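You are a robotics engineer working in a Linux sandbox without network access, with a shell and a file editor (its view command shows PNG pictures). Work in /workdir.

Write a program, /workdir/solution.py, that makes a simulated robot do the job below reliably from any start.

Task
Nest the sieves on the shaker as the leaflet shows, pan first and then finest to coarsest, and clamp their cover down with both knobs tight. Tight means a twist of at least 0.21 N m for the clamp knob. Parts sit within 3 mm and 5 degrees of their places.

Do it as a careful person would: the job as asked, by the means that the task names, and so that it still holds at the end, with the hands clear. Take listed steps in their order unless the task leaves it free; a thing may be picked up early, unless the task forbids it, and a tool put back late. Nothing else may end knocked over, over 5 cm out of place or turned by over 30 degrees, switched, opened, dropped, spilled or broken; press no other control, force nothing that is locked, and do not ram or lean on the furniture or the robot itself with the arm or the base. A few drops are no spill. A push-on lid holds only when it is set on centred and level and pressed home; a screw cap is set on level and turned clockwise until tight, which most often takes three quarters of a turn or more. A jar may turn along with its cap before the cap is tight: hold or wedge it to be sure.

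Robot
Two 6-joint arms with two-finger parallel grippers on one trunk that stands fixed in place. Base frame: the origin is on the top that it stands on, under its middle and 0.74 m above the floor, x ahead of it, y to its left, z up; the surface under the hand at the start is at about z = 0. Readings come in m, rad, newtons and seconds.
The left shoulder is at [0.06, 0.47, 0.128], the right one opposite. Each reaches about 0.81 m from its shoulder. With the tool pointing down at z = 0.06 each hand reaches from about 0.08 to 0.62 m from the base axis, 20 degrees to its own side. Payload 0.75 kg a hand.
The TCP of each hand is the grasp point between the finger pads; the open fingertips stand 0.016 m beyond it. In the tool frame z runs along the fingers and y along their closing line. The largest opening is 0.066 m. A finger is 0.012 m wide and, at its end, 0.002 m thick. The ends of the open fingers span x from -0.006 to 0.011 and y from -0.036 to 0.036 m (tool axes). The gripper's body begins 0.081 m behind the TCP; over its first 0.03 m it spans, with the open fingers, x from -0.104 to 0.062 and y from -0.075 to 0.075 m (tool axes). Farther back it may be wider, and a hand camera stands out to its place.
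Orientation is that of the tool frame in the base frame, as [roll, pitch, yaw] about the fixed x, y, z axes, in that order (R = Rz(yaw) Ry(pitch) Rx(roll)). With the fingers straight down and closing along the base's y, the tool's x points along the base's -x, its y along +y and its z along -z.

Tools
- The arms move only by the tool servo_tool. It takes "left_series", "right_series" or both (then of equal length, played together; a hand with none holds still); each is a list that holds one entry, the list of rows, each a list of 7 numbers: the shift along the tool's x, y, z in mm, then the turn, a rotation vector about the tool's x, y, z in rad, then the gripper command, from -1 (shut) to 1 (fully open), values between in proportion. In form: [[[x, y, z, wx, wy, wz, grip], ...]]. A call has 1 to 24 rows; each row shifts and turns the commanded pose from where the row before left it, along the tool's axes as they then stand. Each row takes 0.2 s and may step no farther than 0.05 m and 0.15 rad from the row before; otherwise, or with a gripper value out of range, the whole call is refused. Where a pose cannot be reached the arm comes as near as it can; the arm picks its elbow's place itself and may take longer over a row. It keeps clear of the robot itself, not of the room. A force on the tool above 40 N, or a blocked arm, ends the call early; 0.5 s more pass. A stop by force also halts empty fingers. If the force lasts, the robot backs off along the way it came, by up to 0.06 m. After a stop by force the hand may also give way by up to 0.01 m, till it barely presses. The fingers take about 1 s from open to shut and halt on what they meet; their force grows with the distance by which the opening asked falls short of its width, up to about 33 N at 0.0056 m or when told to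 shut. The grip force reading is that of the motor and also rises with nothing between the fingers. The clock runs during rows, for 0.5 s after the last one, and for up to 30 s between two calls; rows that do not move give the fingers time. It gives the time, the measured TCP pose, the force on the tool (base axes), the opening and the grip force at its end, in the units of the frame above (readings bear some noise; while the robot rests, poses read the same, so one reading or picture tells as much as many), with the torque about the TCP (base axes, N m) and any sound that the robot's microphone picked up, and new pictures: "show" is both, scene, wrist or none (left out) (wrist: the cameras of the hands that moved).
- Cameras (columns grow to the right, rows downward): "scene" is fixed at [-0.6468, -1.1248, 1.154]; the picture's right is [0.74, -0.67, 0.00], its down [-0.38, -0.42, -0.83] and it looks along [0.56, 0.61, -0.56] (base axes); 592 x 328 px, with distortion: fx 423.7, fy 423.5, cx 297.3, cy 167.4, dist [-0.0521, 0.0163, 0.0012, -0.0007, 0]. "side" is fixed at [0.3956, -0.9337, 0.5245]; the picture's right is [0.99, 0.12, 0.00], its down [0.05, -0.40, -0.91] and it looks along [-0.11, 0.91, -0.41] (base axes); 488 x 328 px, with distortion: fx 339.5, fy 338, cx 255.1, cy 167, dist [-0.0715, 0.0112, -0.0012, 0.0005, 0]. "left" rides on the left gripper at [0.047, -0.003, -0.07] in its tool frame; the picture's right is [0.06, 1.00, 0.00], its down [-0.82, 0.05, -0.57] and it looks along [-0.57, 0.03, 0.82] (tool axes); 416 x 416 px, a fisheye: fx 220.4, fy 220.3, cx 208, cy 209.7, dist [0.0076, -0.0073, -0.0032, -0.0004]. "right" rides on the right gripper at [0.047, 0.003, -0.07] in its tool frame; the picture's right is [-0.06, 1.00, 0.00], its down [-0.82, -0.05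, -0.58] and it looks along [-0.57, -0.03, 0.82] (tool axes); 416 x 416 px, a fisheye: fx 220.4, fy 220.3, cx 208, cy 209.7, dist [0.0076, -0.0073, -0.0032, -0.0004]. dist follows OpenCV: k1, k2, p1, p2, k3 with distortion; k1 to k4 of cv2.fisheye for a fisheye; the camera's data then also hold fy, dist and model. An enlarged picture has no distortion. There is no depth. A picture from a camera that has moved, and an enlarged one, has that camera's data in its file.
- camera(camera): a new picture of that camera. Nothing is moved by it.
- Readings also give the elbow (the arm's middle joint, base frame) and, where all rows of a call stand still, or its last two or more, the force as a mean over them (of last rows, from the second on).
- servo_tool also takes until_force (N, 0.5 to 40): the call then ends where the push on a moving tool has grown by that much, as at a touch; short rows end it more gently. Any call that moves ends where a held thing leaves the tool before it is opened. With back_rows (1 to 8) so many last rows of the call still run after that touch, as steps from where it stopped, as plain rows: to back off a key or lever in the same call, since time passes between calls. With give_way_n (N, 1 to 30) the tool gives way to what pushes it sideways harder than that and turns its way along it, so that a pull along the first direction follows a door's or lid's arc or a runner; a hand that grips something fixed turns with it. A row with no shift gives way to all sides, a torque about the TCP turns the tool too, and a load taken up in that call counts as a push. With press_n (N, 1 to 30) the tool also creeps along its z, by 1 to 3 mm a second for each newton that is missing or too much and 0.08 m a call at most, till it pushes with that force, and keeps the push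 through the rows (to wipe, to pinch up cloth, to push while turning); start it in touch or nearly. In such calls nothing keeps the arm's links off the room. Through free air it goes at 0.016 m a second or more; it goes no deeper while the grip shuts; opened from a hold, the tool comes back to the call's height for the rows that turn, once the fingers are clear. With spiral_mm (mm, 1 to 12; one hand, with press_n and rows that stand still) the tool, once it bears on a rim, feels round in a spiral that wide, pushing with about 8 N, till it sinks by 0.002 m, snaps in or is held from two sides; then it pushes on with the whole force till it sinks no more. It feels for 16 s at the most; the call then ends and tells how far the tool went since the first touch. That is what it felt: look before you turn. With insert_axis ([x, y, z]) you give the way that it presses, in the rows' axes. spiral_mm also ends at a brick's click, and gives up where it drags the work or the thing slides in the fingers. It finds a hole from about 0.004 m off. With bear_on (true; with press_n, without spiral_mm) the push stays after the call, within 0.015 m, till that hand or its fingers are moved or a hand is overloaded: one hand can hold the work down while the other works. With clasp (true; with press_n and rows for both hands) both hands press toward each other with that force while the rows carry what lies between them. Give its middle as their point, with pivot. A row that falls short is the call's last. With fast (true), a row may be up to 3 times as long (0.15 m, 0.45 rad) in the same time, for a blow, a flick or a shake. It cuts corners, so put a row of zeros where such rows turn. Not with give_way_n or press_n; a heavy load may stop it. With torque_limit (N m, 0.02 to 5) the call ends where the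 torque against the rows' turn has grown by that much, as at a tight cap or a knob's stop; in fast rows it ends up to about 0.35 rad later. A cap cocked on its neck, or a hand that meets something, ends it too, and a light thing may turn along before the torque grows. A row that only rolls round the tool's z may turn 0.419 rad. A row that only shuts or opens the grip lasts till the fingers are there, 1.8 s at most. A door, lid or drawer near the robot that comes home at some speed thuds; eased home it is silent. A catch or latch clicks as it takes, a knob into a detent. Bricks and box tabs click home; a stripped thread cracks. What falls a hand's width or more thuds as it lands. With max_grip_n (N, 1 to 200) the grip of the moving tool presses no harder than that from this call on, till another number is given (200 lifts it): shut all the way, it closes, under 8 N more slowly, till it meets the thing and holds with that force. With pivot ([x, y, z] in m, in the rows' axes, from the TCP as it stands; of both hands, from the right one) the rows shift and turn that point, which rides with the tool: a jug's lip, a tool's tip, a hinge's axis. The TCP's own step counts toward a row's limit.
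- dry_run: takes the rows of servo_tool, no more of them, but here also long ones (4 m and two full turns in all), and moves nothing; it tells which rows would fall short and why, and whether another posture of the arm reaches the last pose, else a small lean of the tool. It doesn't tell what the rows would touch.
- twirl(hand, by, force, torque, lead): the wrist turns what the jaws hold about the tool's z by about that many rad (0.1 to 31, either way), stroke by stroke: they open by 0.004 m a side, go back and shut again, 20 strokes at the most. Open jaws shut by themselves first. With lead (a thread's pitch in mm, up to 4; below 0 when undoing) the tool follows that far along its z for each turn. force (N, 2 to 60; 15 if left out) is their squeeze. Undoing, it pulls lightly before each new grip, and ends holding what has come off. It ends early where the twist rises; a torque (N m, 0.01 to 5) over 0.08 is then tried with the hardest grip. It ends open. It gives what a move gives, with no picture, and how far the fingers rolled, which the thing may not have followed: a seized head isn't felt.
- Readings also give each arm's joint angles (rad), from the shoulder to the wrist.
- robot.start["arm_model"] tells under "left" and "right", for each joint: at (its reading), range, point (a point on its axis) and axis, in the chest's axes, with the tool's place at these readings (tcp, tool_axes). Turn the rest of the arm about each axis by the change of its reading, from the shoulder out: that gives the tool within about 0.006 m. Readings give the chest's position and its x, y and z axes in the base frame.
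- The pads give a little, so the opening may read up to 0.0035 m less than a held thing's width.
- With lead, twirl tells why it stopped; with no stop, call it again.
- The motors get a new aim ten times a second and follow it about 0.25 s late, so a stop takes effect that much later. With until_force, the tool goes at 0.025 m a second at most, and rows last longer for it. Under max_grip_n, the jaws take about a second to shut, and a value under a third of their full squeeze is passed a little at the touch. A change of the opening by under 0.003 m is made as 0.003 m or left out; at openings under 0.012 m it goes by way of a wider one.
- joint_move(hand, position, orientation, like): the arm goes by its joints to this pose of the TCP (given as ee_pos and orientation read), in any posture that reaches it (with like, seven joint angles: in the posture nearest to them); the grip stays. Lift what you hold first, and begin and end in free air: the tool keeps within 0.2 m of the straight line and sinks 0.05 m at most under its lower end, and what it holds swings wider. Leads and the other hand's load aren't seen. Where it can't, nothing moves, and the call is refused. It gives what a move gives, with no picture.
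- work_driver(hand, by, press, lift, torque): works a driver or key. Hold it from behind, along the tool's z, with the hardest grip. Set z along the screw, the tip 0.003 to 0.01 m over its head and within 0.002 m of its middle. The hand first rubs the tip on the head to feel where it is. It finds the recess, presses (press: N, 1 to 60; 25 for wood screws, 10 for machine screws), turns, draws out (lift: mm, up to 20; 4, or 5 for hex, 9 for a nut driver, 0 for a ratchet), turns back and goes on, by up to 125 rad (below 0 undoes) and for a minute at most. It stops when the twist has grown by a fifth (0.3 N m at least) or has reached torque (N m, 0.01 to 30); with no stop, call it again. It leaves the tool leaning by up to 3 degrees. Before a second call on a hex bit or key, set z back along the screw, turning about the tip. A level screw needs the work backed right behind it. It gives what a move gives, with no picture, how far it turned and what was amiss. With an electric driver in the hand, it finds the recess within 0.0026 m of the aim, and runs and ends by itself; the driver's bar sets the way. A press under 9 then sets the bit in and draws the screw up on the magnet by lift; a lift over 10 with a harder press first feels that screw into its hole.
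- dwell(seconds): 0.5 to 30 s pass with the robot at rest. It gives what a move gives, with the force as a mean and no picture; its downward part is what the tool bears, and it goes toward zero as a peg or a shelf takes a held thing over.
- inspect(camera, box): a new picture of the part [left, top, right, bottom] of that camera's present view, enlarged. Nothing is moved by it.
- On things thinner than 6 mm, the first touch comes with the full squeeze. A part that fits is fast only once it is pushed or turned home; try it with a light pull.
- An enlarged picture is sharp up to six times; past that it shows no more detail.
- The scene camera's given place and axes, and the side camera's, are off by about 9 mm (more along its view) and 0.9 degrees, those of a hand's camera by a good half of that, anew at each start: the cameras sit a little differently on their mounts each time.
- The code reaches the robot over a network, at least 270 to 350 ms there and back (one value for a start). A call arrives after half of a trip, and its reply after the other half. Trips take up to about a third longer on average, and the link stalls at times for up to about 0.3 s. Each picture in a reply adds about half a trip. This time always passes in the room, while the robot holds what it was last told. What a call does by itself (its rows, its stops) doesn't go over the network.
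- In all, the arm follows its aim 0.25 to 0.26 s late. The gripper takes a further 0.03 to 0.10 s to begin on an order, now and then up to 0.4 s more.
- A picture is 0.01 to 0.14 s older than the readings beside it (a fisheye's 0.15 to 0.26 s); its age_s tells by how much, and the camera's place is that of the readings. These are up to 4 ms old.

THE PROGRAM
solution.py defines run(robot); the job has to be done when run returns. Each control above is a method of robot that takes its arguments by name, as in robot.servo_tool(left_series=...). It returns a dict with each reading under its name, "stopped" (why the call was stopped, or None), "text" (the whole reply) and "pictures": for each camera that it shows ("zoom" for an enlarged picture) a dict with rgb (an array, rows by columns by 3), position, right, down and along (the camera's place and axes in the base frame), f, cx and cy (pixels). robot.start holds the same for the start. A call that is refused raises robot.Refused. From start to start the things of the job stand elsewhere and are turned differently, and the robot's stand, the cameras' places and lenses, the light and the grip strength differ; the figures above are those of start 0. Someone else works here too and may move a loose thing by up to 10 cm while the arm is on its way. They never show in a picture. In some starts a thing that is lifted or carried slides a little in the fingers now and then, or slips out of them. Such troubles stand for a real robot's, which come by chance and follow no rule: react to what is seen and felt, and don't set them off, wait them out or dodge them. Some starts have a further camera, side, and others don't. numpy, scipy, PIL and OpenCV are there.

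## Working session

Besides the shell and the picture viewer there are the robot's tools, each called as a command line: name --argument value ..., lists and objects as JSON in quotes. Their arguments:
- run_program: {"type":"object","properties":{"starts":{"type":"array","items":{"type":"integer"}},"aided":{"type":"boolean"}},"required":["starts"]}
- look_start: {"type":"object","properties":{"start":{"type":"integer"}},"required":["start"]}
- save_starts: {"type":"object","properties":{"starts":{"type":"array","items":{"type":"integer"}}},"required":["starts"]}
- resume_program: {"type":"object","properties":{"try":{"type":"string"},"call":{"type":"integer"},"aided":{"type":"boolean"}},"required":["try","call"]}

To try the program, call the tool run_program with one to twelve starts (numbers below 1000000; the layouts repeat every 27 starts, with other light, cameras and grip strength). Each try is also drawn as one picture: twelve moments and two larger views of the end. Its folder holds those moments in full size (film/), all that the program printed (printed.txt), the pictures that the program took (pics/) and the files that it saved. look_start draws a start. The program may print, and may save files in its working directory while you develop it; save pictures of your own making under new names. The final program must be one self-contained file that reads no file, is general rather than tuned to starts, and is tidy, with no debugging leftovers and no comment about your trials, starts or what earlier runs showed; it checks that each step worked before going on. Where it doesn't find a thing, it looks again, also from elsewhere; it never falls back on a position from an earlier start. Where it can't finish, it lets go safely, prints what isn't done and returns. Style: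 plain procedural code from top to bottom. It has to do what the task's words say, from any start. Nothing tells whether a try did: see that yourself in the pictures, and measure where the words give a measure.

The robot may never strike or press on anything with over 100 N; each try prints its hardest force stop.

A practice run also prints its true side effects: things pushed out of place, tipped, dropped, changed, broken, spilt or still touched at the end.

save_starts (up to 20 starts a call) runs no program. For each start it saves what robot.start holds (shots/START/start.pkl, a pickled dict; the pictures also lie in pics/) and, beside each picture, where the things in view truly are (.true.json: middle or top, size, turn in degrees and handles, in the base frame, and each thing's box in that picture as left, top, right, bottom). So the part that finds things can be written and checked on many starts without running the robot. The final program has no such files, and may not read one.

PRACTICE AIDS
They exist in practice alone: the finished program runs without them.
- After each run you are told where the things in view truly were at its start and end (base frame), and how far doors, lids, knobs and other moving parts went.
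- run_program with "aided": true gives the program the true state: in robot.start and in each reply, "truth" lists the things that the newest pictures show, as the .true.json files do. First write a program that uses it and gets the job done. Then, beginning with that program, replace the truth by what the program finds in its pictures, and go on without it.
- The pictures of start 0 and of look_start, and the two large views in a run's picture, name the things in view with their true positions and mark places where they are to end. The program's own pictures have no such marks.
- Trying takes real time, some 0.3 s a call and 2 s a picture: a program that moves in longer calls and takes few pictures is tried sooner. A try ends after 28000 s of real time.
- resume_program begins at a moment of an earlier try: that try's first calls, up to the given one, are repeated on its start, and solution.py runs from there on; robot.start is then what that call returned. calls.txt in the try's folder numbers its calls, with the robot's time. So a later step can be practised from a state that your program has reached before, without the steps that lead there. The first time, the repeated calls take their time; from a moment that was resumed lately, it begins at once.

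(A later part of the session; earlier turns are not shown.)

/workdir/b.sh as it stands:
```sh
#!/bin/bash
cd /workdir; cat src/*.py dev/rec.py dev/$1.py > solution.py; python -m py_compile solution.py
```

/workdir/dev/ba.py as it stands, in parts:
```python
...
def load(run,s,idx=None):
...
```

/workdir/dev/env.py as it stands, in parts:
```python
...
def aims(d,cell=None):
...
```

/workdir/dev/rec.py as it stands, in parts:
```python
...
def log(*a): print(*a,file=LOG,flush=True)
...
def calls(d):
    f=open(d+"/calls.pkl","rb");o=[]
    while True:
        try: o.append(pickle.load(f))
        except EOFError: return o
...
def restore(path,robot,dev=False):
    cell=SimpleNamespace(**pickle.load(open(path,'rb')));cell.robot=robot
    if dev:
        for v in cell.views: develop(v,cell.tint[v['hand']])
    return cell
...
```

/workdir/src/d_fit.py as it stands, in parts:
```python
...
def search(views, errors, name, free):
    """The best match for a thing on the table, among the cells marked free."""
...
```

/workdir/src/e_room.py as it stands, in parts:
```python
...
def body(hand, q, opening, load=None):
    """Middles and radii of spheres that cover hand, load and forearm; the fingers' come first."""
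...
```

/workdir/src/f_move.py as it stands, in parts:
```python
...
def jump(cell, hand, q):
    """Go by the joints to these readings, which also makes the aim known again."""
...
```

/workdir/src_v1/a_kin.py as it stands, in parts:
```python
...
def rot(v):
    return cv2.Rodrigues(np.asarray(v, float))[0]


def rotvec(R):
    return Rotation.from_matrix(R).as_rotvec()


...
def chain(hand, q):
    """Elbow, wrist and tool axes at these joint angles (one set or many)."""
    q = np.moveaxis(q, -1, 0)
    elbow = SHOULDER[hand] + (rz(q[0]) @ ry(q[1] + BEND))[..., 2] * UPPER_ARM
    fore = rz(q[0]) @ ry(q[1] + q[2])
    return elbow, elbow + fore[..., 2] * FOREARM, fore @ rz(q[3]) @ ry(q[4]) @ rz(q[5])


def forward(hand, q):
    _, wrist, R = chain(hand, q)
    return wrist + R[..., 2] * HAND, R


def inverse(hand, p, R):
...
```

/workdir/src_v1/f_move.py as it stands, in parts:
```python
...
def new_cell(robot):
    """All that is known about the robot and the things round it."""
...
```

View /workdir/runs/027_start1/film.png

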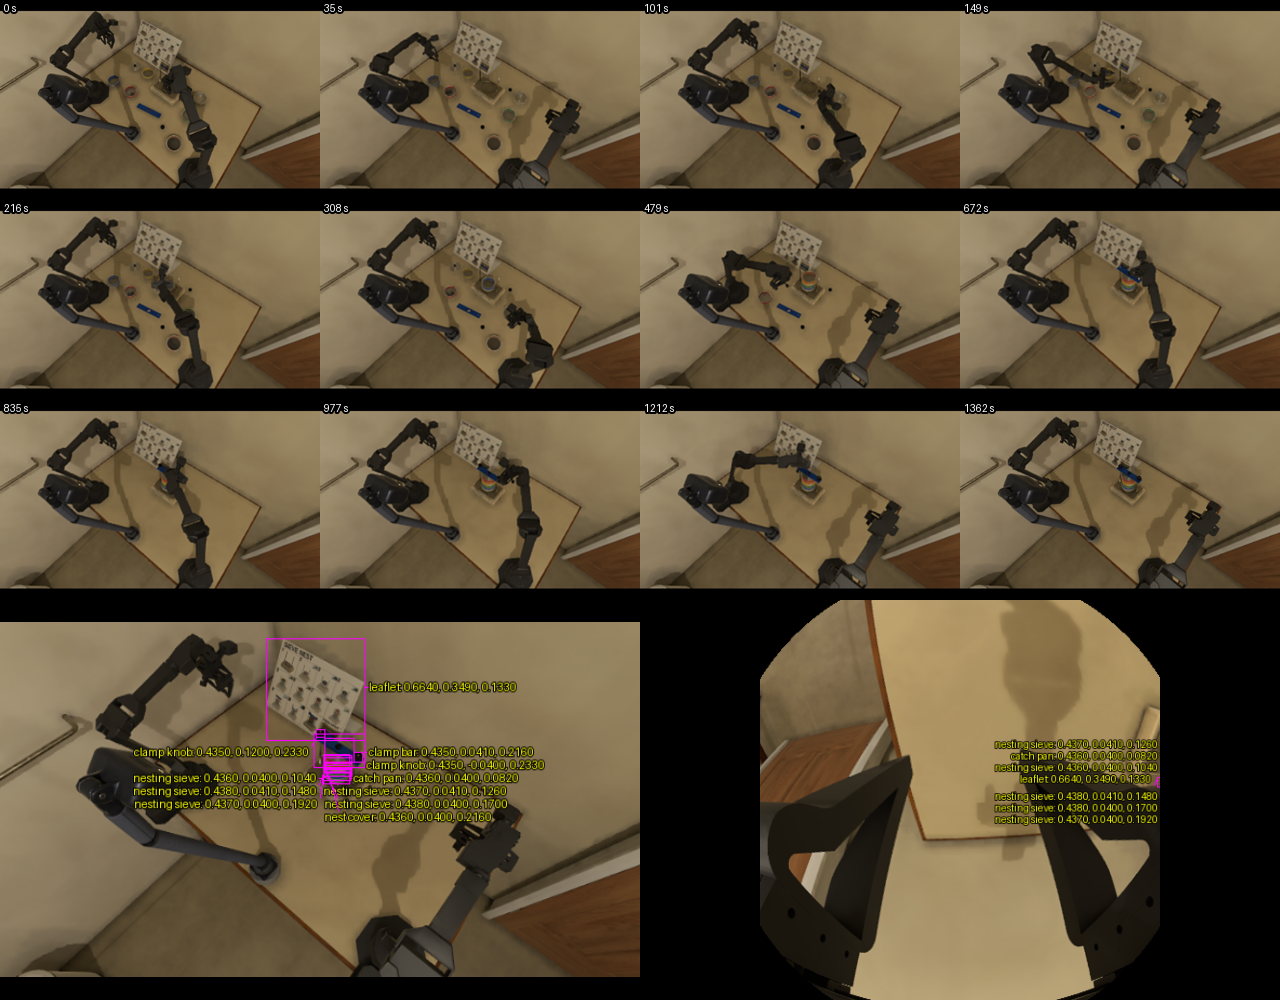

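```bash
cd /workdir && cat dev/sh.py dev/ks.py dev/env.py; python dev/sh.py runs/027_start3 205 216 | cut -c1-400; python dev/ks.py runs/027_start0 2 700 38 39 40 r39
```

```text
# show calls: dir first last
exec(open('/workdir/dev/env.py').read())
C=calls(sys.argv[1]);a=int(sys.argv[2]);b=int(sys.argv[3]) if len(sys.argv)>3 else len(C)
for i in range(a if a>=0 else len(C)+a,b):
    n,k,r=C[i]
    if isinstance(r,str): print(i,n,'REFUSED',r);continue
    h=k.get('hand') or ('left' if 'left_series' in k else 'right')
    rows=k.get(h+'_series',[[]])[0]
    std=('ee_pos','orientation','force','wrist_torque','gripper_width','grasp_force','joint angles','elbow','mean force')
    ex={a:v for a,v in r.items() if not any(a==x+'_'+y for x in HANDS for y in std) and a not in('pictures','truth','clock','chest position','chest axes') and v is not None}
    print(i,n,h,len(rows),{a:v for a,v in k.items() if 'series' not in a and a not in('position','orientation','hand')},r.get('clock'),*[r.get(h+'_'+y) for y in('ee_pos','force','wrist_torque','gripper_width','grasp_force')],ex)
# contact sheet of kept pictures: dir cols size ids...  (r prefix = raw)
import sys,glob,cv2,pickle
sys.path.insert(0,'/workdir/dev');from sheet import sheet
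d=sys.argv[1];ims=[]
for a in sys.argv[4:]:
    if a[0]=='r': ims.append(pickle.load(open(f'{d}/k{int(a[1:]):03d}.pkl','rb'))[0]['rgb'])
    else: ims.append(cv2.imread(glob.glob(f'{d}/k{int(a):03d}_*.*g')[0])[...,::-1])
sheet(ims,'/workdir/v/a.png',int(sys.argv[2]),int(sys.argv[3]),sys.argv[4:])
import glob,sys
for f in sorted(glob.glob('/workdir/src/*.py')): exec(compile(open(f).read(),f,'exec'))
exec(open('/workdir/dev/rec.py').read())
sys.path.insert(0,'/workdir/dev');from sheet import sheet
def pics(d):
    o=[]
    for i,(n,k,r) in enumerate(calls(d)):
        if isinstance(r,str) or n=='start': continue
        for c,v in _unpack(r)['pictures'].items(): o.append((i,c,v))
    return o
TRUE=['pan','blue','green','yellow','orange','red','cover','bar','knob1','knob2']
def survey_views(d,n=16):
    C=calls(d);st=_unpack(C[0][2]);M={h:camera_mount(st,h) for h in HANDS}
    V=[make_view(c,M[c],p) for i,c,p in pics(d) if c in HANDS][:n]
    for h in HANDS:
        t=table_tint([v for v in V if v['hand']==h])
        for v in V:
            if v['hand']==h: develop(v,t);v['tint']=t
    return V
def truth(d):
    out={}
    for n,k,r in calls(d):
        if isinstance(r,str): continue
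        t=r.get('truth')
        if t and len(t)>=10 and 'pan' in t[0]['name'] and 'knob' in t[9]['name']: out={a:(np.array(b['centre']),b['yaw']) for a,b in zip(TRUE,t)}
    return out
def aims(d,cell=None):
    cmd={h:forward(h,cell.arm[h].aim) for h in HANDS} if cell else {};o=[]
    for i,(n,k,r) in enumerate(calls(d)):
        if isinstance(r,str): continue
        if n=='joint_move': cmd[k['hand']]=np.array(k['position']),Rotation.from_euler('xyz',k['orientation']).as_matrix()
        for h in HANDS:
            if n=='servo_tool' and h+'_series' in k:
                p,R=cmd[h]
                for row in k[h+'_series'][0]: p=p+R@np.array(row[:3])/1e3;R=R@rot(row[3:6])
                cmd[h]=p,R;o.append((i,h,len(k[h+'_series'][0]),inverse(h,p,R),inverse(h,*read_pose(r,h))))
                if r['stopped']: cmd[h]=read_pose(r,h)
            elif n=='dwell' and o and o[-1][1]==h: o.append((i,h,0,inverse(h,*cmd[h]),inverse(h,*read_pose(r,h))))
    return o
205 dwell right 0 {'seconds': 0.5} 375.0 [0.3187, -0.3528, 0.0658] [2.1, 1.8, 2.4] [-0.11, 0.09, -0.08] 0.0658 0.1 {}
206 camera right 0 {'camera': 'right'} None None None None None None {'taken': ''}
207 servo_tool right 3 {} 377.5 [0.32, -0.3526, 0.0505] [-0.4, 2.6, 4.6] [-0.09, 0.07, -0.08] 0.0257 0.1 {"right joints allow a turn about the tool's z of": [0.524, -5.411]}
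208 servo_tool right 4 {} 379.1 [0.3205, -0.3538, 0.0282] [-0.1, 1.7, 3.7] [-0.14, 0.1, -0.1] 0.0257 0.0 {"right joints allow a turn about the tool's z of": [0.524, -5.411]}
209 servo_tool right 2 {} 380.7 [0.3203, -0.3544, 0.0273] [-1.8, -1.0, 3.0] [0.06, 0.05, -0.01] 0.0032 23.5 {"right joints allow a turn about the tool's z of": [0.524, -5.411]}
210 servo_tool right 5 {} 382.5 [0.321, -0.3518, 0.067] [-1.1, -1.2, -7.3] [0.21, -0.11, 0.08] 0.0032 22.9 {"right joints allow a turn about the tool's z of": [0.698, -5.236]}
211 dwell right 0 {'seconds': 0.5} 383.8 [0.3211, -0.3517, 0.0673] [-1.0, -0.9, -6.5] [0.22, -0.08, 0.09] 0.0032 23.0 {}
212 camera right 0 {'camera': 'right'} None None None None None None {'taken': ''}
213 servo_tool right 24 {} 389.9 [0.303, -0.0709, 0.1276] [-1.1, -7.9, -2.2] [0.1, 0.1, -0.2] 0.0032 23.4 {'right hand out of reach, approached as far as the arm can': "row 16 (row 16: the arm would meet the robot's body; short by 0.018 m and 0.052 rad)", "right joints allow a turn about the tool's z of": [1.047, -4.887]}
214 dwell right 0 {'seconds': 1.0} 391.6 [0.303, -0.0705, 0.1278] [-2.1, -7.7, -1.3] [0.14, 0.09, -0.18] 0.0032 22.9 {}
215 dwell right 0 {'seconds': 1.0} 397.8 [0.3026, -0.0694, 0.1281] [-0.4, -4.8, -1.1] [0.05, 0.08, -0.15] 0.0032 22.9 {}
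```

View /workdir/v/a.png

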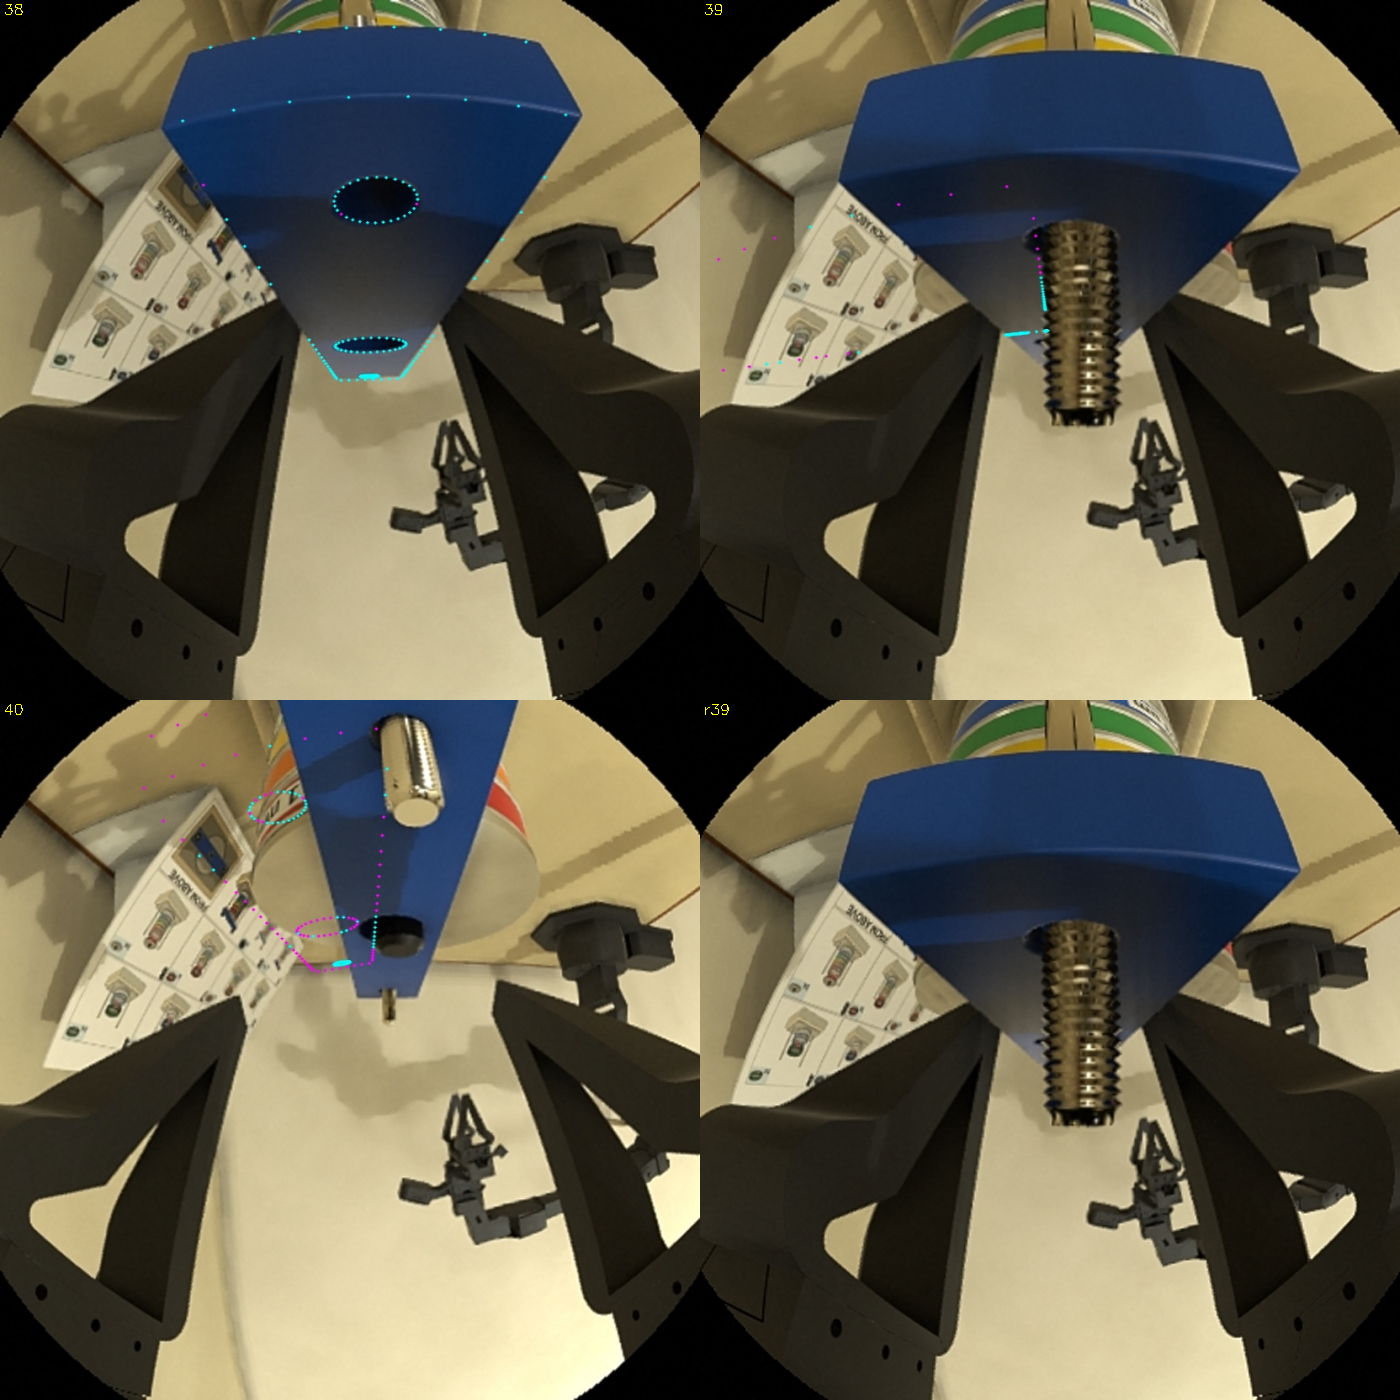

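```bash
cd /workdir && python dev/ks.py runs/027_start3 2 700 23 24; cat > dev/t40.py <<'E'
exec(open('/workdir/dev/env.py').read())
d='runs/027_start3';C=calls(d)
cell=restore(d+'/cell_4.pkl',None)
cmd=None
A=aims(d)
for a in A[-4:]: print(a)
p,R=forward('right',A[-4][3]) 
n,k,r=C[213]
for a in A:
    if a[0]==210: p,R=forward('right',a[3])
for i,row in enumerate(k['right_series'][0]):
    p=p+R@np.array(row[:3])/1e3;R=R@rot(row[3:6]);q=inverse('right',p,R);e,w,_=chain('right',q)
    print(i+1,p,'wrist',w,'elbow',e,'q',q.round(2),'r %.3f'%np.hypot(*w[:2]))
print(r)
E
python dev/t40.py | cut -c1-1200
```

```text
(219, 'right', 0, array([ 1.3158,  0.4246,  1.2366, -0.6932,  0.8524,  1.1048]), array([ 1.3385,  0.2879,  1.7545, -0.951 ,  1.0775,  1.8802]))
(220, 'right', 0, array([ 1.3158,  0.4246,  1.2366, -0.6932,  0.8524,  1.1048]), array([ 1.3397,  0.2885,  1.7555, -0.9547,  1.0778,  1.8823]))
(221, 'right', 0, array([ 1.3158,  0.4246,  1.2366, -0.6932,  0.8524,  1.1048]), array([ 1.3396,  0.2892,  1.7546, -0.9544,  1.0787,  1.882 ]))
(222, 'right', 0, array([ 1.3158,  0.4246,  1.2366, -0.6932,  0.8524,  1.1048]), array([ 1.3397,  0.2887,  1.7557, -0.955 ,  1.077 ,  1.8814]))
1 [ 0.3231 -0.3242  0.0736] wrist [ 0.2008 -0.2407  0.2077] elbow [ 0.0937 -0.4151  0.427 ] q [ 1.02  0.02  2.37 -0.99  1.09  2.37] r 0.313
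2 [ 0.3196 -0.3064  0.0763] wrist [ 0.1956 -0.2258  0.2105] elbow [ 0.0941 -0.4086  0.4257] q [ 1.06  0.04  2.33 -0.97  1.11  2.35] r 0.299
3 [ 0.3175 -0.2869  0.0791] wrist [ 0.1906 -0.211   0.2133] elbow [ 0.0945 -0.4016  0.4241] q [ 1.1   0.06  2.29 -0.96  1.12  2.33] r 0.284
4 [ 0.3154 -0.2674  0.0819] wrist [ 0.1858 -0.1964  0.2162] elbow [ 0.0947 -0.3944  0.4223] q [ 1.14  0.08  2.25 -0.95  1.13  2.31] r 0.270
5 [ 0.3133 -0.2479  0.0847] wrist [ 0.1812 -0.1819  0.2191] elbow [ 0.0949 -0.387   0.4203] q [ 1.17  0.1   2.2  -0.95  1.14  2.29] r 0.257
6 [ 0.3113 -0.2284  0.0875] wrist [ 0.1768 -0.1675  0.222 ] elbow [ 0.095  -0.3793  0.418 ] q [ 1.2   0.13  2.16 -0.94  1.15  2.26] r 0.244
7 [ 0.3093 -0.2089  0.0904] wrist [ 0.1726 -0.1532  0.2249] elbow [ 0.095  -0.3715  0.4154] q [ 1.23  0.15  2.11 -0.94  1.16  2.24] r 0.231
8 [ 0.3073 -0.1895  0.0934] wrist [ 0.1685 -0.139   0.2278] elbow [ 0.0949 -0.3635  0.4126] q [ 1.25  0.18  2.06 -0.94  1.16  2.21] r 0.218
9 [ 0.3054 -0.17    0.0963] wrist [ 0.1647 -0.1249  0.2308] elbow [ 0.0948 -0.3555  0.4095] q [ 1.28  0.21  2.   -0.93  1.17  2.18] r 0.207
10 [ 0.3034 -0.1505  0.0993] wrist [ 0.1611 -0.1108  0.2337] elbow [ 0.0946 -0.3473  0.406 ] q [ 1.3   0.23  1.95 -0.93  1.17  2.15] r 0.196
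11 [ 0.3015 -0.1311  0.1024] wrist [ 0.1577 -0.0969  0.2367] elbow [ 0.0943 -0.3389  0.4022] q [ 1.31  0.26  1.89 -0.93  1.18  2.12] r 0.185
12 [ 0.3022 -0.1126  0.1118] wrist [ 0.1554 -0.0901  0.2454] elbow [ 0.0931 -0.3383  0.402 ] q [ 1.32  0.26  1.86 -0.95  1.15  2.06] r 0.180
13 [ 0.302  -0.0961  0.1209] wrist [ 0.1537 -0.0835  0.254 ] elbow [ 0.0922 -0.3373  0.4017] q [ 1.33  0.27  1.82 -0.95  1.13  2.  ] r 0.175
14 [ 0.3018 -0.0795  0.13  ] wrist [ 0.1527 -0.077   0.2627] elbow [ 0.0916 -0.336   0.4011] q [ 1.34  0.27  1.78 -0.96  1.11  1.94] r 0.171
15 [ 0.3017 -0.063   0.1391] wrist [ 0.1522 -0.0705  0.2714] elbow [ 0.0913 -0.3344  0.4004] q [ 1.34  0.28  1.74 -0.96  1.08  1.87] r 0.168
16 [ 0.3006 -0.0467  0.1473] wrist [ 0.1525 -0.0641  0.28  ] elbow [ 0.0913 -0.3324  0.3994] q [ 1.35  0.28  1.7  -0.94  1.05  1.8 ] r 0.165
17 [ 0.3005 -0.0301  0.1565] wrist [ 0.1534 -0.0575  0.2887] elbow [ 0.0917 -0.33    0.3981] q [ 1.35  0.29  1.65 -0.93  1.03  1.73] r 0.164
18 [ 0.3003 -0.0135  0.1658] wrist [ 0.1549 -0.051   0.2974] elbow [ 0.0923 -0.3271  0.3965] q [ 1.35  0.3   1.6  -0.92  1.    1.66] r 0.163
19 [0.3001 0.003  0.1751] wrist [ 0.157  -0.0443  0.3061] elbow [ 0.0933 -0.3238  0.3946] q [ 1.35  0.32  1.55 -0.9   0.97  1.58] r 0.163
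20 [0.3039 0.0176 0.1845] wrist [ 0.1632 -0.0383  0.3148] elbow [ 0.0958 -0.3202  0.3922] q [ 1.34  0.33  1.5  -0.88  0.94  1.5 ] r 0.168
21 [0.3038 0.0342 0.194 ] wrist [ 0.1666 -0.0313  0.3235] elbow [ 0.0975 -0.3157  0.3894] q [ 1.33  0.35  1.44 -0.84  0.91  1.41] r 0.169
22 [0.3037 0.0507 0.2035] wrist [ 0.1706 -0.024   0.3322] elbow [ 0.0995 -0.3105  0.386 ] q [ 1.33  0.37  1.38 -0.8   0.89  1.31] r 0.172
23 [0.3037 0.0671 0.2131] wrist [ 0.1751 -0.0166  0.341 ] elbow [ 0.102  -0.3046  0.3818] q [ 1.32  0.4   1.31 -0.75  0.87  1.21] r 0.176
24 [0.3036 0.0835 0.2227] wrist [ 0.1802 -0.0088  0.3497] elbow [ 0.1049 -0.2979  0.3768] q [ 1.32  0.42  1.24 -0.69  0.85  1.1 ] r 0.180
{'stopped': None, 'clock': 389.9, 'left_ee_pos': [0.3199, 0.477, 0.2924], 'left_orientation': [3.093, 0.145, 3.032], 'left_force': [3.3, -0.3, 2.4], 'left_wrist_torque': [0.02, -0.05, 0.12], 'left_gripper_width': 0.066, 'left_grasp_force': 0.0, 'left_joint angles': [-0.002, -0.403, 0.0, 1.765, -0.033, 1.632, -0.113], 'left_elbow': [-0.0029, 0.4699, 0.4269], 'right_ee_pos': [0.303, -0.0709, 0.1276], 'right_orientation': [3.037, 0.829, 3.018], 'right_force': [-1.1, -7.9, -2.2], 'right_wrist_torque': [0.1, 0.1, -0.2], 'right_gripper_width': 0.0032, 'right_grasp_force': 23.4, 'right_joint angles': [1.335, 0.284, 0.0, 1.763, -0.949, 1.079, 1.883], 'right_elbow': [0.0931, -0.333, 0.399], 'right hand out of reach, approached as far as the arm can': "row 16 (row 16: the arm would meet the robot's body; short by 0.018 m and 0.052 rad)", "right joints allow a turn about the tool's z of": [1.047, -4.887], 'chest position': [-0.0001, 0.0001, 0.128], 'chest axes': [[1.0, 0.0, 0.0], [0.0, 1.0, 0.0], [0.0, 0.0, 1.0]], 'truth': [{'name': 'catch pan', 'centre': [0.435, 0.089, 0.082], 'size': [0.102, 0.102, 0.03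], 'yaw': 48.0, 'tilt': 0, 'foot_top_z': [0.067, 0.097]}, {'name': 'nesting sieve', 'cent
```

View /workdir/v/a.png

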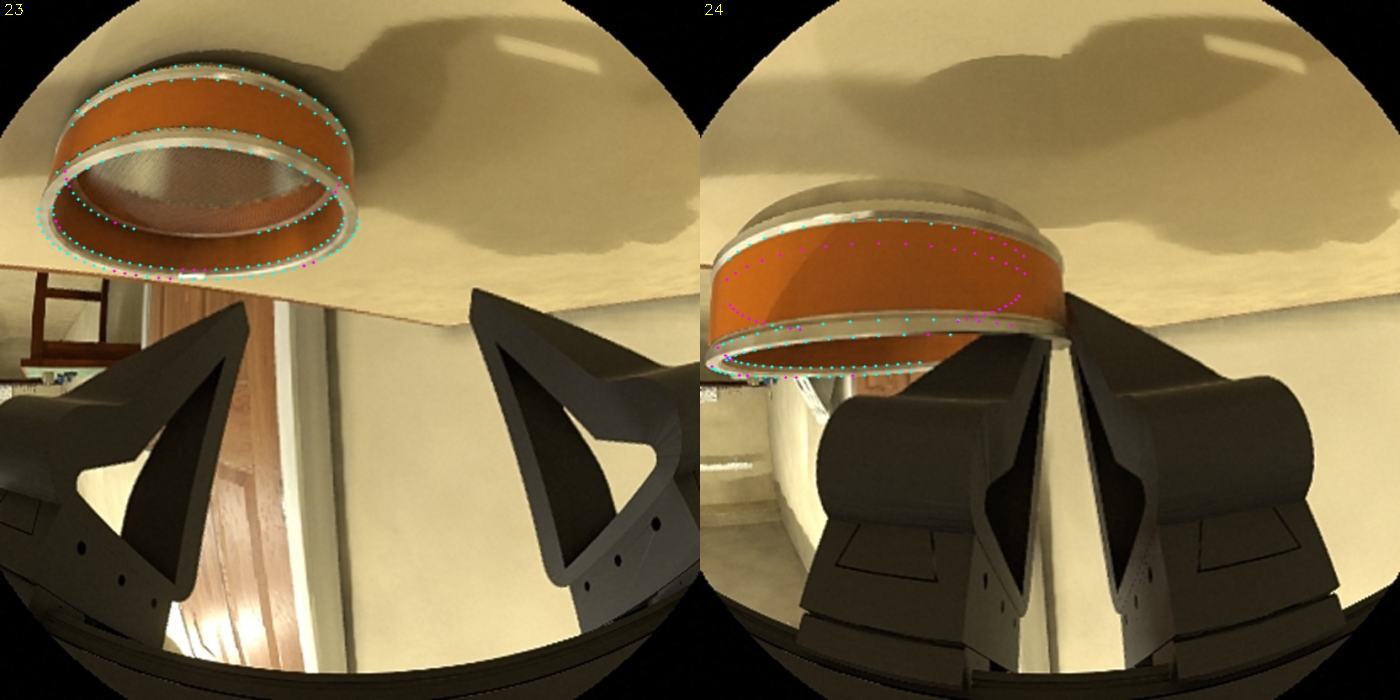

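```bash
cd /workdir && cat > dev/body.py <<'E'
def run(robot):
    cell=new_cell(robot);rnd=np.random.default_rng(int(robot.start['right_joint angles'][0]*1e4)%1000)
    log(robot.start['arm_model']['right'])
    hand='right';out=[]
    q0=np.array([0.9,-0.1,1.7,0,1.5,0]);jump(cell,hand,q0);p0,R0=forward(hand,q0)
    n=0
    while n<260:
        q=rnd.uniform([0.9,-0.5,0.7,-1.6,0.4,-2],[1.9,0.9,2.6,1.6,2.0,2])
        p,R=forward(hand,q)
        if p[2]<0.02 or p[2]>0.33 or R[2,2]>-0.5: continue
        n+=1;rows=[];a,A=p0,R0;Q=np.linspace(q0,q,25)[1:]
        for b,B in zip(*forward(hand,Q)):
            rows.append([*(A.T@(b-a)*1000).tolist(),*rotvec(A.T@B).tolist(),1]);a,A=b,B
        try: r=robot.dry_run(right_series=[rows]);t=r['text']
        except robot.Refused as e: t='REF '+str(e)
        out.append((Q,t))
        if n<6: log(q,t)
    pickle.dump(out,open('body.pkl','wb'))
E
./b.sh body
```

```text
(no output)
```

run_program --starts '[0]'

```text
start 0: the program ran to its end; ended at 88 s after 261 calls; force stops 0; side effects: none; picture: runs/028_start0/film.png
truly, at the start (base frame, m): catch pan middle [0.436, -0.324, 0.015], turned 111.0 degrees; nesting sieve middle [0.24, 0.456, 0.015], turned 79.0 degrees; nesting sieve middle [0.224, -0.197, 0.015], turned 163.0 degrees; nesting sieve middle [0.428, 0.247, 0.015], turned -105.0 degrees; nesting sieve middle [0.233, -0.393, 0.015], turned 3.0 degrees; nesting sieve middle [0.201, 0.254, 0.015], turned -22.0 degrees; nest cover middle [0.467, 0.433, 0.015], turned -65.0 degrees; clamp bar middle [0.21, 0.064, 0.006], turned 113.0 degrees; clamp knob middle [0.635, -0.11, 0.011], turned -145.0 degrees; clamp knob middle [0.39, -0.17, 0.011], turned 71.0 degrees
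truly, at the end (base frame, m): catch pan middle [0.436, -0.324, 0.015], turned 111.0 degrees; nesting sieve middle [0.24, 0.456, 0.015], turned 79.0 degrees; nesting sieve middle [0.224, -0.197, 0.015], turned 163.0 degrees; nesting sieve middle [0.428, 0.247, 0.015], turned -105.0 degrees; nesting sieve middle [0.233, -0.393, 0.015], turned 3.0 degrees; nesting sieve middle [0.201, 0.254, 0.015], turned -22.0 degrees; nest cover middle [0.467, 0.433, 0.015], turned -65.0 degrees; clamp bar middle [0.21, 0.064, 0.006], turned 113.0 degrees; clamp knob middle [0.635, -0.11, 0.011], turned -145.0 degrees; clamp knob middle [0.39, -0.17, 0.011], turned 71.0 degrees
```

```bash
cd /workdir && cut -c1-1800 runs/028_start0/log.txt | head -30
```

```text
{'at': [0.64979, -0.07365, 0.0, 1.32802, -0.00157, 1.90642, 0.64752], 'range': [[-3.05433, 3.05433], [-1.81514, 1.22173], [0.0, 0.0], [0.03491, 3.10669], [-3.05433, 3.05433], [-1.8326, 2.19911], [-3.05433, 3.05433]], 'point': [[0.06, -0.47, -0.048], [0.06, -0.47, 0.0], [0.06, -0.47, 0.0], [0.0897, -0.4474, 0.3036], [0.2411, -0.3324, 0.3658], [0.3167, -0.2749, 0.397], [0.3152, -0.2763, 0.2922]], 'axis': [[0.0, 0.0, 1.0], [-0.605, 0.7963, 0.0], [0.0, 0.0, 0.0], [-0.605, 0.7963, 0.0], [0.7567, 0.5749, 0.3112], [-0.6046, 0.7965, -0.0014], [-0.0145, -0.0128, -0.9998]], 'slides': [False, False, False, False, False, False, False], 'tcp': [0.3139, -0.2775, 0.1973], 'tool_axes': [[-0.9999, -0.0008, 0.0137], [-0.001, 0.9999, -0.0127], [-0.0137, -0.0128, -0.9998]]}
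[ 1.1961 -0.053   2.2268 -0.9871  0.9283 -1.3078] every row is in reach
[ 1.223  -0.4987  2.5828  0.8182  0.6454  0.5517] every row is in reach
[ 1.3592  0.1422  1.951  -0.375   1.743  -0.3652] right hand would fall short: row 24 (row 24: the arm would meet the robot's body; short by 0.004 m and 0.052 rad; no clear posture reaches the last pose from here; it does with the tool turned by [-0.209, 0.087, -0.14] rad about the base axes)
[ 1.6975 -0.2506  2.486  -0.8933  1.1413 -0.4857] right hand would fall short: row 14, 15, 16, 17, 18, 19, 20, 21, 22, 23, 24 (row 14: the arm would meet the robot's body; short by 0.004 m and 0.052 rad; no clear posture reaches the last pose from here; it does with the tool turned by [0.157, 0.454, 0.192] rad about the base axes)
[ 1.0327 -0.0773  2.3327  0.939   1.1162 -1.6429] every row is in reach
```

```bash
cd /workdir && cat > dev/t41.py <<'E'
exec(open('/workdir/dev/env.py').read())
import re
out=pickle.load(open('runs/028_start0/body.pkl','rb'))
good=[];bad=[]
for Q,t in out:
    m=re.search(r'\(row (\d+): ([^;]*);',t)
    if not m: good+=list(Q);continue
    k=int(m.group(1))-1
    if 'body' not in m.group(2): print(t[:200]);good+=list(Q[:k]);continue
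    good+=list(Q[:k]);bad.append((Q[k-1],Q[k]))
good=np.array(good);bad=np.array(bad)
print(len(good),len(bad))
def near(q):
    e,w,R=chain('right',q)
    s=np.linspace(0,1,21)[:,None]
    P=e[...,None,:]+(w-e)[...,None,:]*s
    r=np.hypot(P[...,0],P[...,1]);i=r.argmin(-1)
    return np.take_along_axis(P,i[...,None,None],-2)[...,0,:],i/20,w,R
P,s,w,R=near(bad[:,0]);P1,*_=near(bad[:,1])
o=np.argsort(P[:,2])
for i in o[::3]: print(P[i],'r %.3f %.3f'%(np.hypot(*P[i,:2]),np.hypot(*P1[i,:2])),s[i],'w',w[i],'z',R[i,:,2].round(2),bad[i,0].round(2))
P,s,w,R=near(good);r=np.hypot(P[:,0],P[:,1]);print(np.sort(r)[:20])
E
python dev/t41.py | cut -c1-200
```

```text
4846 165
[ 0.1938 -0.2714  0.1567] r 0.333 0.336 1.0 w [ 0.1938 -0.2714  0.1567] z [-0.   -0.81 -0.58] [ 0.98  0.12  2.52 -0.48  1.39  1.22]
[ 0.167  -0.0378  0.2307] r 0.171 0.162 0.9 w [ 0.1734 -0.0119  0.217 ] z [ 0.58 -0.49 -0.66] [ 1.33  0.54  1.51 -0.74  1.57  1.03]
[ 0.1381 -0.1471  0.2397] r 0.202 0.197 1.0 w [ 0.1381 -0.1471  0.2397] z [-0.48  0.39 -0.79] [1.33 0.11 2.1  0.87 0.81 1.31]
[ 0.1242 -0.2094  0.2515] r 0.243 0.244 1.0 w [ 0.1242 -0.2094  0.2515] z [-0.66  0.1  -0.74] [ 1.33 -0.1   2.32  0.81  1.17  0.89]
[ 0.1467 -0.1158  0.2709] r 0.187 0.180 1.0 w [ 0.1467 -0.1158  0.2709] z [-0.31  0.39 -0.87] [ 1.33  0.14  1.93  0.57  0.81 -0.07]
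[ 0.1611 -0.0384  0.2758] r 0.166 0.156 0.9 w [ 0.1675 -0.011   0.2656] z [ 0.68 -0.12 -0.73] [ 1.34  0.47  1.45 -0.8   1.28 -1.34]
[ 0.1404 -0.1397  0.2811] r 0.198 0.189 1.0 w [ 0.1404 -0.1397  0.2811] z [-0.47 -0.21 -0.86] [1.33 0.06 2.01 0.42 1.44 0.95]
[ 0.146  -0.0981  0.2881] r 0.176 0.169 1.0 w [ 0.146  -0.0981  0.2881] z [ 0.57  0.19 -0.8 ] [ 1.34  0.17  1.83 -0.72  0.91  0.46]
[ 0.1379 -0.1419  0.2934] r 0.198 0.192 1.0 w [ 0.1379 -0.1419  0.2934] z [-0.48 -0.16 -0.87] [1.34 0.03 2.   0.45 1.42 1.08]
[ 0.1591 -0.0418  0.2972] r 0.164 0.155 0.8 w [0.1722 0.015  0.283 ] z [ 0.68  0.28 -0.68] [ 1.34  0.54  1.26 -0.83  0.96 -0.04]
[ 0.1179 -0.2174  0.2994] r 0.247 0.247 1.0 w [ 0.1179 -0.2174  0.2994] z [-0.21  0.49 -0.84] [ 1.35 -0.23  2.26  0.52  0.7   0.58]
[ 0.1429 -0.1513  0.3021] r 0.208 0.200 1.0 w [ 0.1429 -0.1513  0.3021] z [ 0.29 -0.11 -0.95] [ 1.32 -0.01  2.01 -0.34  1.2  -0.28]
[ 0.1675 -0.0352  0.3146] r 0.171 0.158 1.0 w [ 0.1675 -0.0352  0.3146] z [ 0.33 -0.08 -0.94] [ 1.33  0.35  1.48 -0.35  1.33  0.13]
[ 0.1282 -0.1992  0.3173] r 0.237 0.235 1.0 w [ 0.1282 -0.1992  0.3173] z [-0.04 -0.02 -1.  ] [ 1.32 -0.19  2.16  0.03  1.2   0.77]
[ 0.1338 -0.1564  0.3206] r 0.206 0.197 1.0 w [ 0.1338 -0.1564  0.3206] z [-0.37 -0.09 -0.92] [ 1.34 -0.05  2.    0.35  1.39  0.24]
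[ 0.1544 -0.0853  0.3214] r 0.176 0.167 1.0 w [ 0.1544 -0.0853  0.3214] z [-0.08 -0.24 -0.97] [ 1.33  0.17  1.71  0.02  1.51 -0.45]
[ 0.1153 -0.2411  0.3222] r 0.267 0.268 1.0 w [ 0.1153 -0.2411  0.3222] z [ 0.02 -0.43 -0.9 ] [ 1.33 -0.34  2.28 -0.12  1.63 -0.31]
[ 0.121  -0.2164  0.3254] r 0.248 0.247 1.0 w [ 0.121  -0.2164  0.3254] z [-0.3  -0.45 -0.84] [ 1.33 -0.26  2.2   0.19  1.75 -1.16]
[ 0.1557 -0.0827  0.3267] r 0.176 0.166 1.0 w [ 0.1557 -0.0827  0.3267] z [-0.2  -0.48 -0.85] [ 1.33  0.18  1.68  0.08  1.82 -1.29]
[ 0.146  -0.1067  0.3275] r 0.181 0.173 1.0 w [ 0.146  -0.1067  0.3275] z [ 0.46 -0.08 -0.88] [ 1.34  0.1   1.79 -0.52  1.26  0.59]
[ 0.1492 -0.1314  0.331 ] r 0.199 0.188 1.0 w [ 0.1492 -0.1314  0.331 ] z [-0.08  0.25 -0.96] [1.31 0.02 1.87 0.17 1.02 0.38]
[ 0.1239 -0.1809  0.3326] r 0.219 0.214 1.0 w [ 0.1239 -0.1809  0.3326] z [ 0.57 -0.01 -0.82] [ 1.35 -0.15  2.07 -0.65  1.18 -0.49]
[ 0.1279 -0.1883  0.3359] r 0.228 0.224 1.0 w [ 0.1279 -0.1883  0.3359] z [-0.6   0.16 -0.78] [ 1.33 -0.18  2.08  0.7   1.3  -0.85]
[ 0.1269 -0.1794  0.3416] r 0.220 0.215 1.0 w [ 0.1269 -0.1794  0.3416] z [ 0.1   0.37 -0.92] [ 1.34 -0.15  2.04 -0.02  0.86 -0.01]
[ 0.1251 -0.1879  0.3428] r 0.226 0.221 1.0 w [ 0.1251 -0.1879  0.3428] z [-0.21 -0.23 -0.95] [ 1.34 -0.18  2.06  0.16  1.54  0.57]
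[ 0.1135 -0.2282  0.3459] r 0.255 0.255 1.0 w [ 0.1135 -0.2282  0.3459] z [ 0.61  0.2  -0.77] [ 1.35 -0.33  2.19 -0.71  1.01 -0.17]
[ 0.1548 -0.0816  0.3498] r 0.175 0.161 1.0 w [ 0.1548 -0.0816  0.3498] z [ 0.51  0.02 -0.86] [ 1.33  0.16  1.63 -0.54  1.25  0.79]
[ 0.1253 -0.1937  0.351 ] r 0.231 0.227 1.0 w [ 0.1253 -0.1937  0.351 ] z [-0.14  0.09 -0.99] [ 1.34 -0.21  2.06  0.16  1.24 -0.84]
[ 0.1644 -0.0389  0.3541] r 0.169 0.159 0.8 w [0.1785 0.0194 0.3536] z [ 0.09  0.4  -0.91] [1.33 0.53 1.05 0.01 1.14 1.2 ]
[ 0.1683 -0.0655  0.3552] r 0.181 0.164 1.0 w [ 0.1683 -0.0655  0.3552] z [ 0.15 -0.02 -0.99] [ 1.31  0.22  1.53 -0.16  1.37 -0.71]
[ 0.1284 -0.2046  0.3606] r 0.242 0.239 1.0 w [ 0.1284 -0.2046  0.3606] z [-0.33  0.33 -0.89] [ 1.32 -0.25  2.07  0.46  1.11 -0.74]
[ 0.1279 -0.1826  0.3623] r 0.223 0.218 1.0 w [ 0.1279 -0.1826  0.3623] z [ 0.23 -0.49 -0.84] [ 1.34 -0.18  1.99 -0.35  1.79  0.36]
[ 0.1643 -0.0346  0.3675] r 0.168 0.153 0.9 w [ 0.1713 -0.0054  0.3665] z [ 0.27  0.04 -0.96] [ 1.34  0.42  1.18 -0.26  1.43  0.85]
[ 0.1671 -0.0448  0.3688] r 0.173 0.163 0.95 w [ 0.1707 -0.0303  0.3676] z [ 0.19 -0.08 -0.98] [ 1.32  0.33  1.32 -0.21  1.53  0.94]
[ 0.1297 -0.1709  0.3693] r 0.215 0.207 1.0 w [ 0.1297 -0.1709  0.3693] z [ 0.12  0.23 -0.97] [ 1.34 -0.15  1.94 -0.07  1.1  -0.58]
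[ 0.1421 -0.1342  0.3722] r 0.195 0.187 1.0 w [ 0.1421 -0.1342  0.3722] z [-0.41 -0.09 -0.91] [ 1.33 -0.03  1.79  0.39  1.58  1.06]
[ 0.1453 -0.1227  0.3751] r 0.190 0.178 1.0 w [ 0.1453 -0.1227  0.3751] z [-0.08  0.24 -0.97] [ 1.33  0.01  1.74  0.15  1.18 -0.59]
[ 0.1604 -0.0853  0.3781] r 0.182 0.164 1.0 w [ 0.1604 -0.0853  0.3781] z [-0.    0.18 -0.98] [1.32 0.14 1.56 0.05 1.27 0.23]
[ 0.1503 -0.1027  0.3815] r 0.182 0.167 1.0 w [ 0.1503 -0.1027  0.3815] z [ 0.22 -0.12 -0.97] [ 1.33  0.07  1.64 -0.24  1.5  -0.24]
[ 0.1597 -0.0722  0.3855] r 0.175 0.163 1.0 w [ 0.1597 -0.0722  0.3855] z [ 0.42  0.32 -0.85] [ 1.33  0.18  1.49 -0.38  1.06  0.53]
[ 0.1225 -0.2061  0.3864] r 0.240 0.237 1.0 w [ 0.1225 -0.2061  0.3864] z [-0.29 -0.13 -0.95] [ 1.34 -0.28  2.    0.26  1.62 -0.38]
[ 0.1356 -0.1602  0.3878] r 0.210 0.202 1.0 w [ 0.1356 -0.1602  0.3878] z [ 0.3   0.09 -0.95] [ 1.33 -0.12  1.85 -0.28  1.27 -0.34]
[ 0.1678 -0.0571  0.3903] r 0.177 0.160 1.0 w [ 0.1678 -0.0571  0.3903] z [-0.19  0.09 -0.98] [ 1.32  0.23  1.39  0.21  1.48 -0.01]
[ 0.1319 -0.1979  0.3922] r 0.238 0.233 1.0 w [ 0.1319 -0.1979  0.3922] z [-0.22 -0.03 -0.98] [ 1.31 -0.25  1.96  0.2   1.52 -0.2 ]
[ 0.1295 -0.1979  0.3937] r 0.237 0.233 1.0 w [ 0.1295 -0.1979  0.3937] z [-0.53 -0.08 -0.85] [ 1.32 -0.25  1.95  0.51  1.66 -0.81]
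[ 0.1633 -0.0408  0.3984] r 0.168 0.160 0.95 w [ 0.1668 -0.0262  0.3988] z [ 0.46 -0.17 -0.87] [ 1.33  0.34  1.2  -0.51  1.65  1.69]
[ 0.1681 -0.0368  0.4098] r 0.172 0.161 0.95 w [ 0.1718 -0.0223  0.411 ] z [-0.62  0.09 -0.78] [ 1.33  0.36  1.13  0.68  1.69 -1.01]
[ 0.159  -0.0537  0.4133] r 0.168 0.153 1.0 w [ 0.159  -0.0537  0.4133] z [ 0.09  0.35 -0.93] [ 1.34  0.24  1.31 -0.01  1.23  0.16]
[ 0.1277 -0.1805  0.4146] r 0.221 0.217 1.0 w [ 0.1277 -0.1805  0.4146] z [ 0.09  0.19 -0.98] [ 1.34 -0.2   1.84 -0.05  1.3   1.11]
[ 0.1292 -0.1643  0.4179] r 0.209 0.204 1.0 w [ 0.1292 -0.1643  0.4179] z [ 0.04  0.63 -0.77] [ 1.35 -0.15  1.77  0.13  0.84  0.36]
[ 0.159  -0.0372  0.4249] r 0.163 0.148 1.0 w [ 0.159  -0.0372  0.4249] z [ 0.45 -0.08 -0.89] [ 1.35  0.3   1.18 -0.48  1.63  1.01]
[ 0.136  -0.1338  0.4274] r 0.191 0.178 1.0 w [ 0.136  -0.1338  0.4274] z [ 0.17 -0.06 -0.98] [ 1.35 -0.05  1.63 -0.18  1.59 -0.08]
[ 0.1656 -0.0623  0.4307] r 0.177 0.161 1.0 w [ 0.1656 -0.0623  0.4307] z [ 0.16  0.44 -0.89] [ 1.32  0.21  1.28 -0.05  1.16 -0.31]
[ 0.1405 -0.1479  0.4356] r 0.204 0.194 1.0 w [ 0.1405 -0.1479  0.4356] z [ 0.24  0.19 -0.95] [ 1.33 -0.09  1.65 -0.19  1.34 -0.89]
[ 0.1249 -0.1933  0.4497] r 0.230 0.227 1.0 w [ 0.1249 -0.1933  0.4497] z [-0.51  0.26 -0.82] [ 1.34 -0.25  1.76  0.6   1.48 -1.38]
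[0.1633 0.164  0.1641 0.1645 0.1655 0.1655 0.1656 0.1657 0.1659 0.166  0.1661 0.1665 0.1665 0.1672 0.1678 0.1679 0.1681 0.1684 0.1685 0.1686]
```

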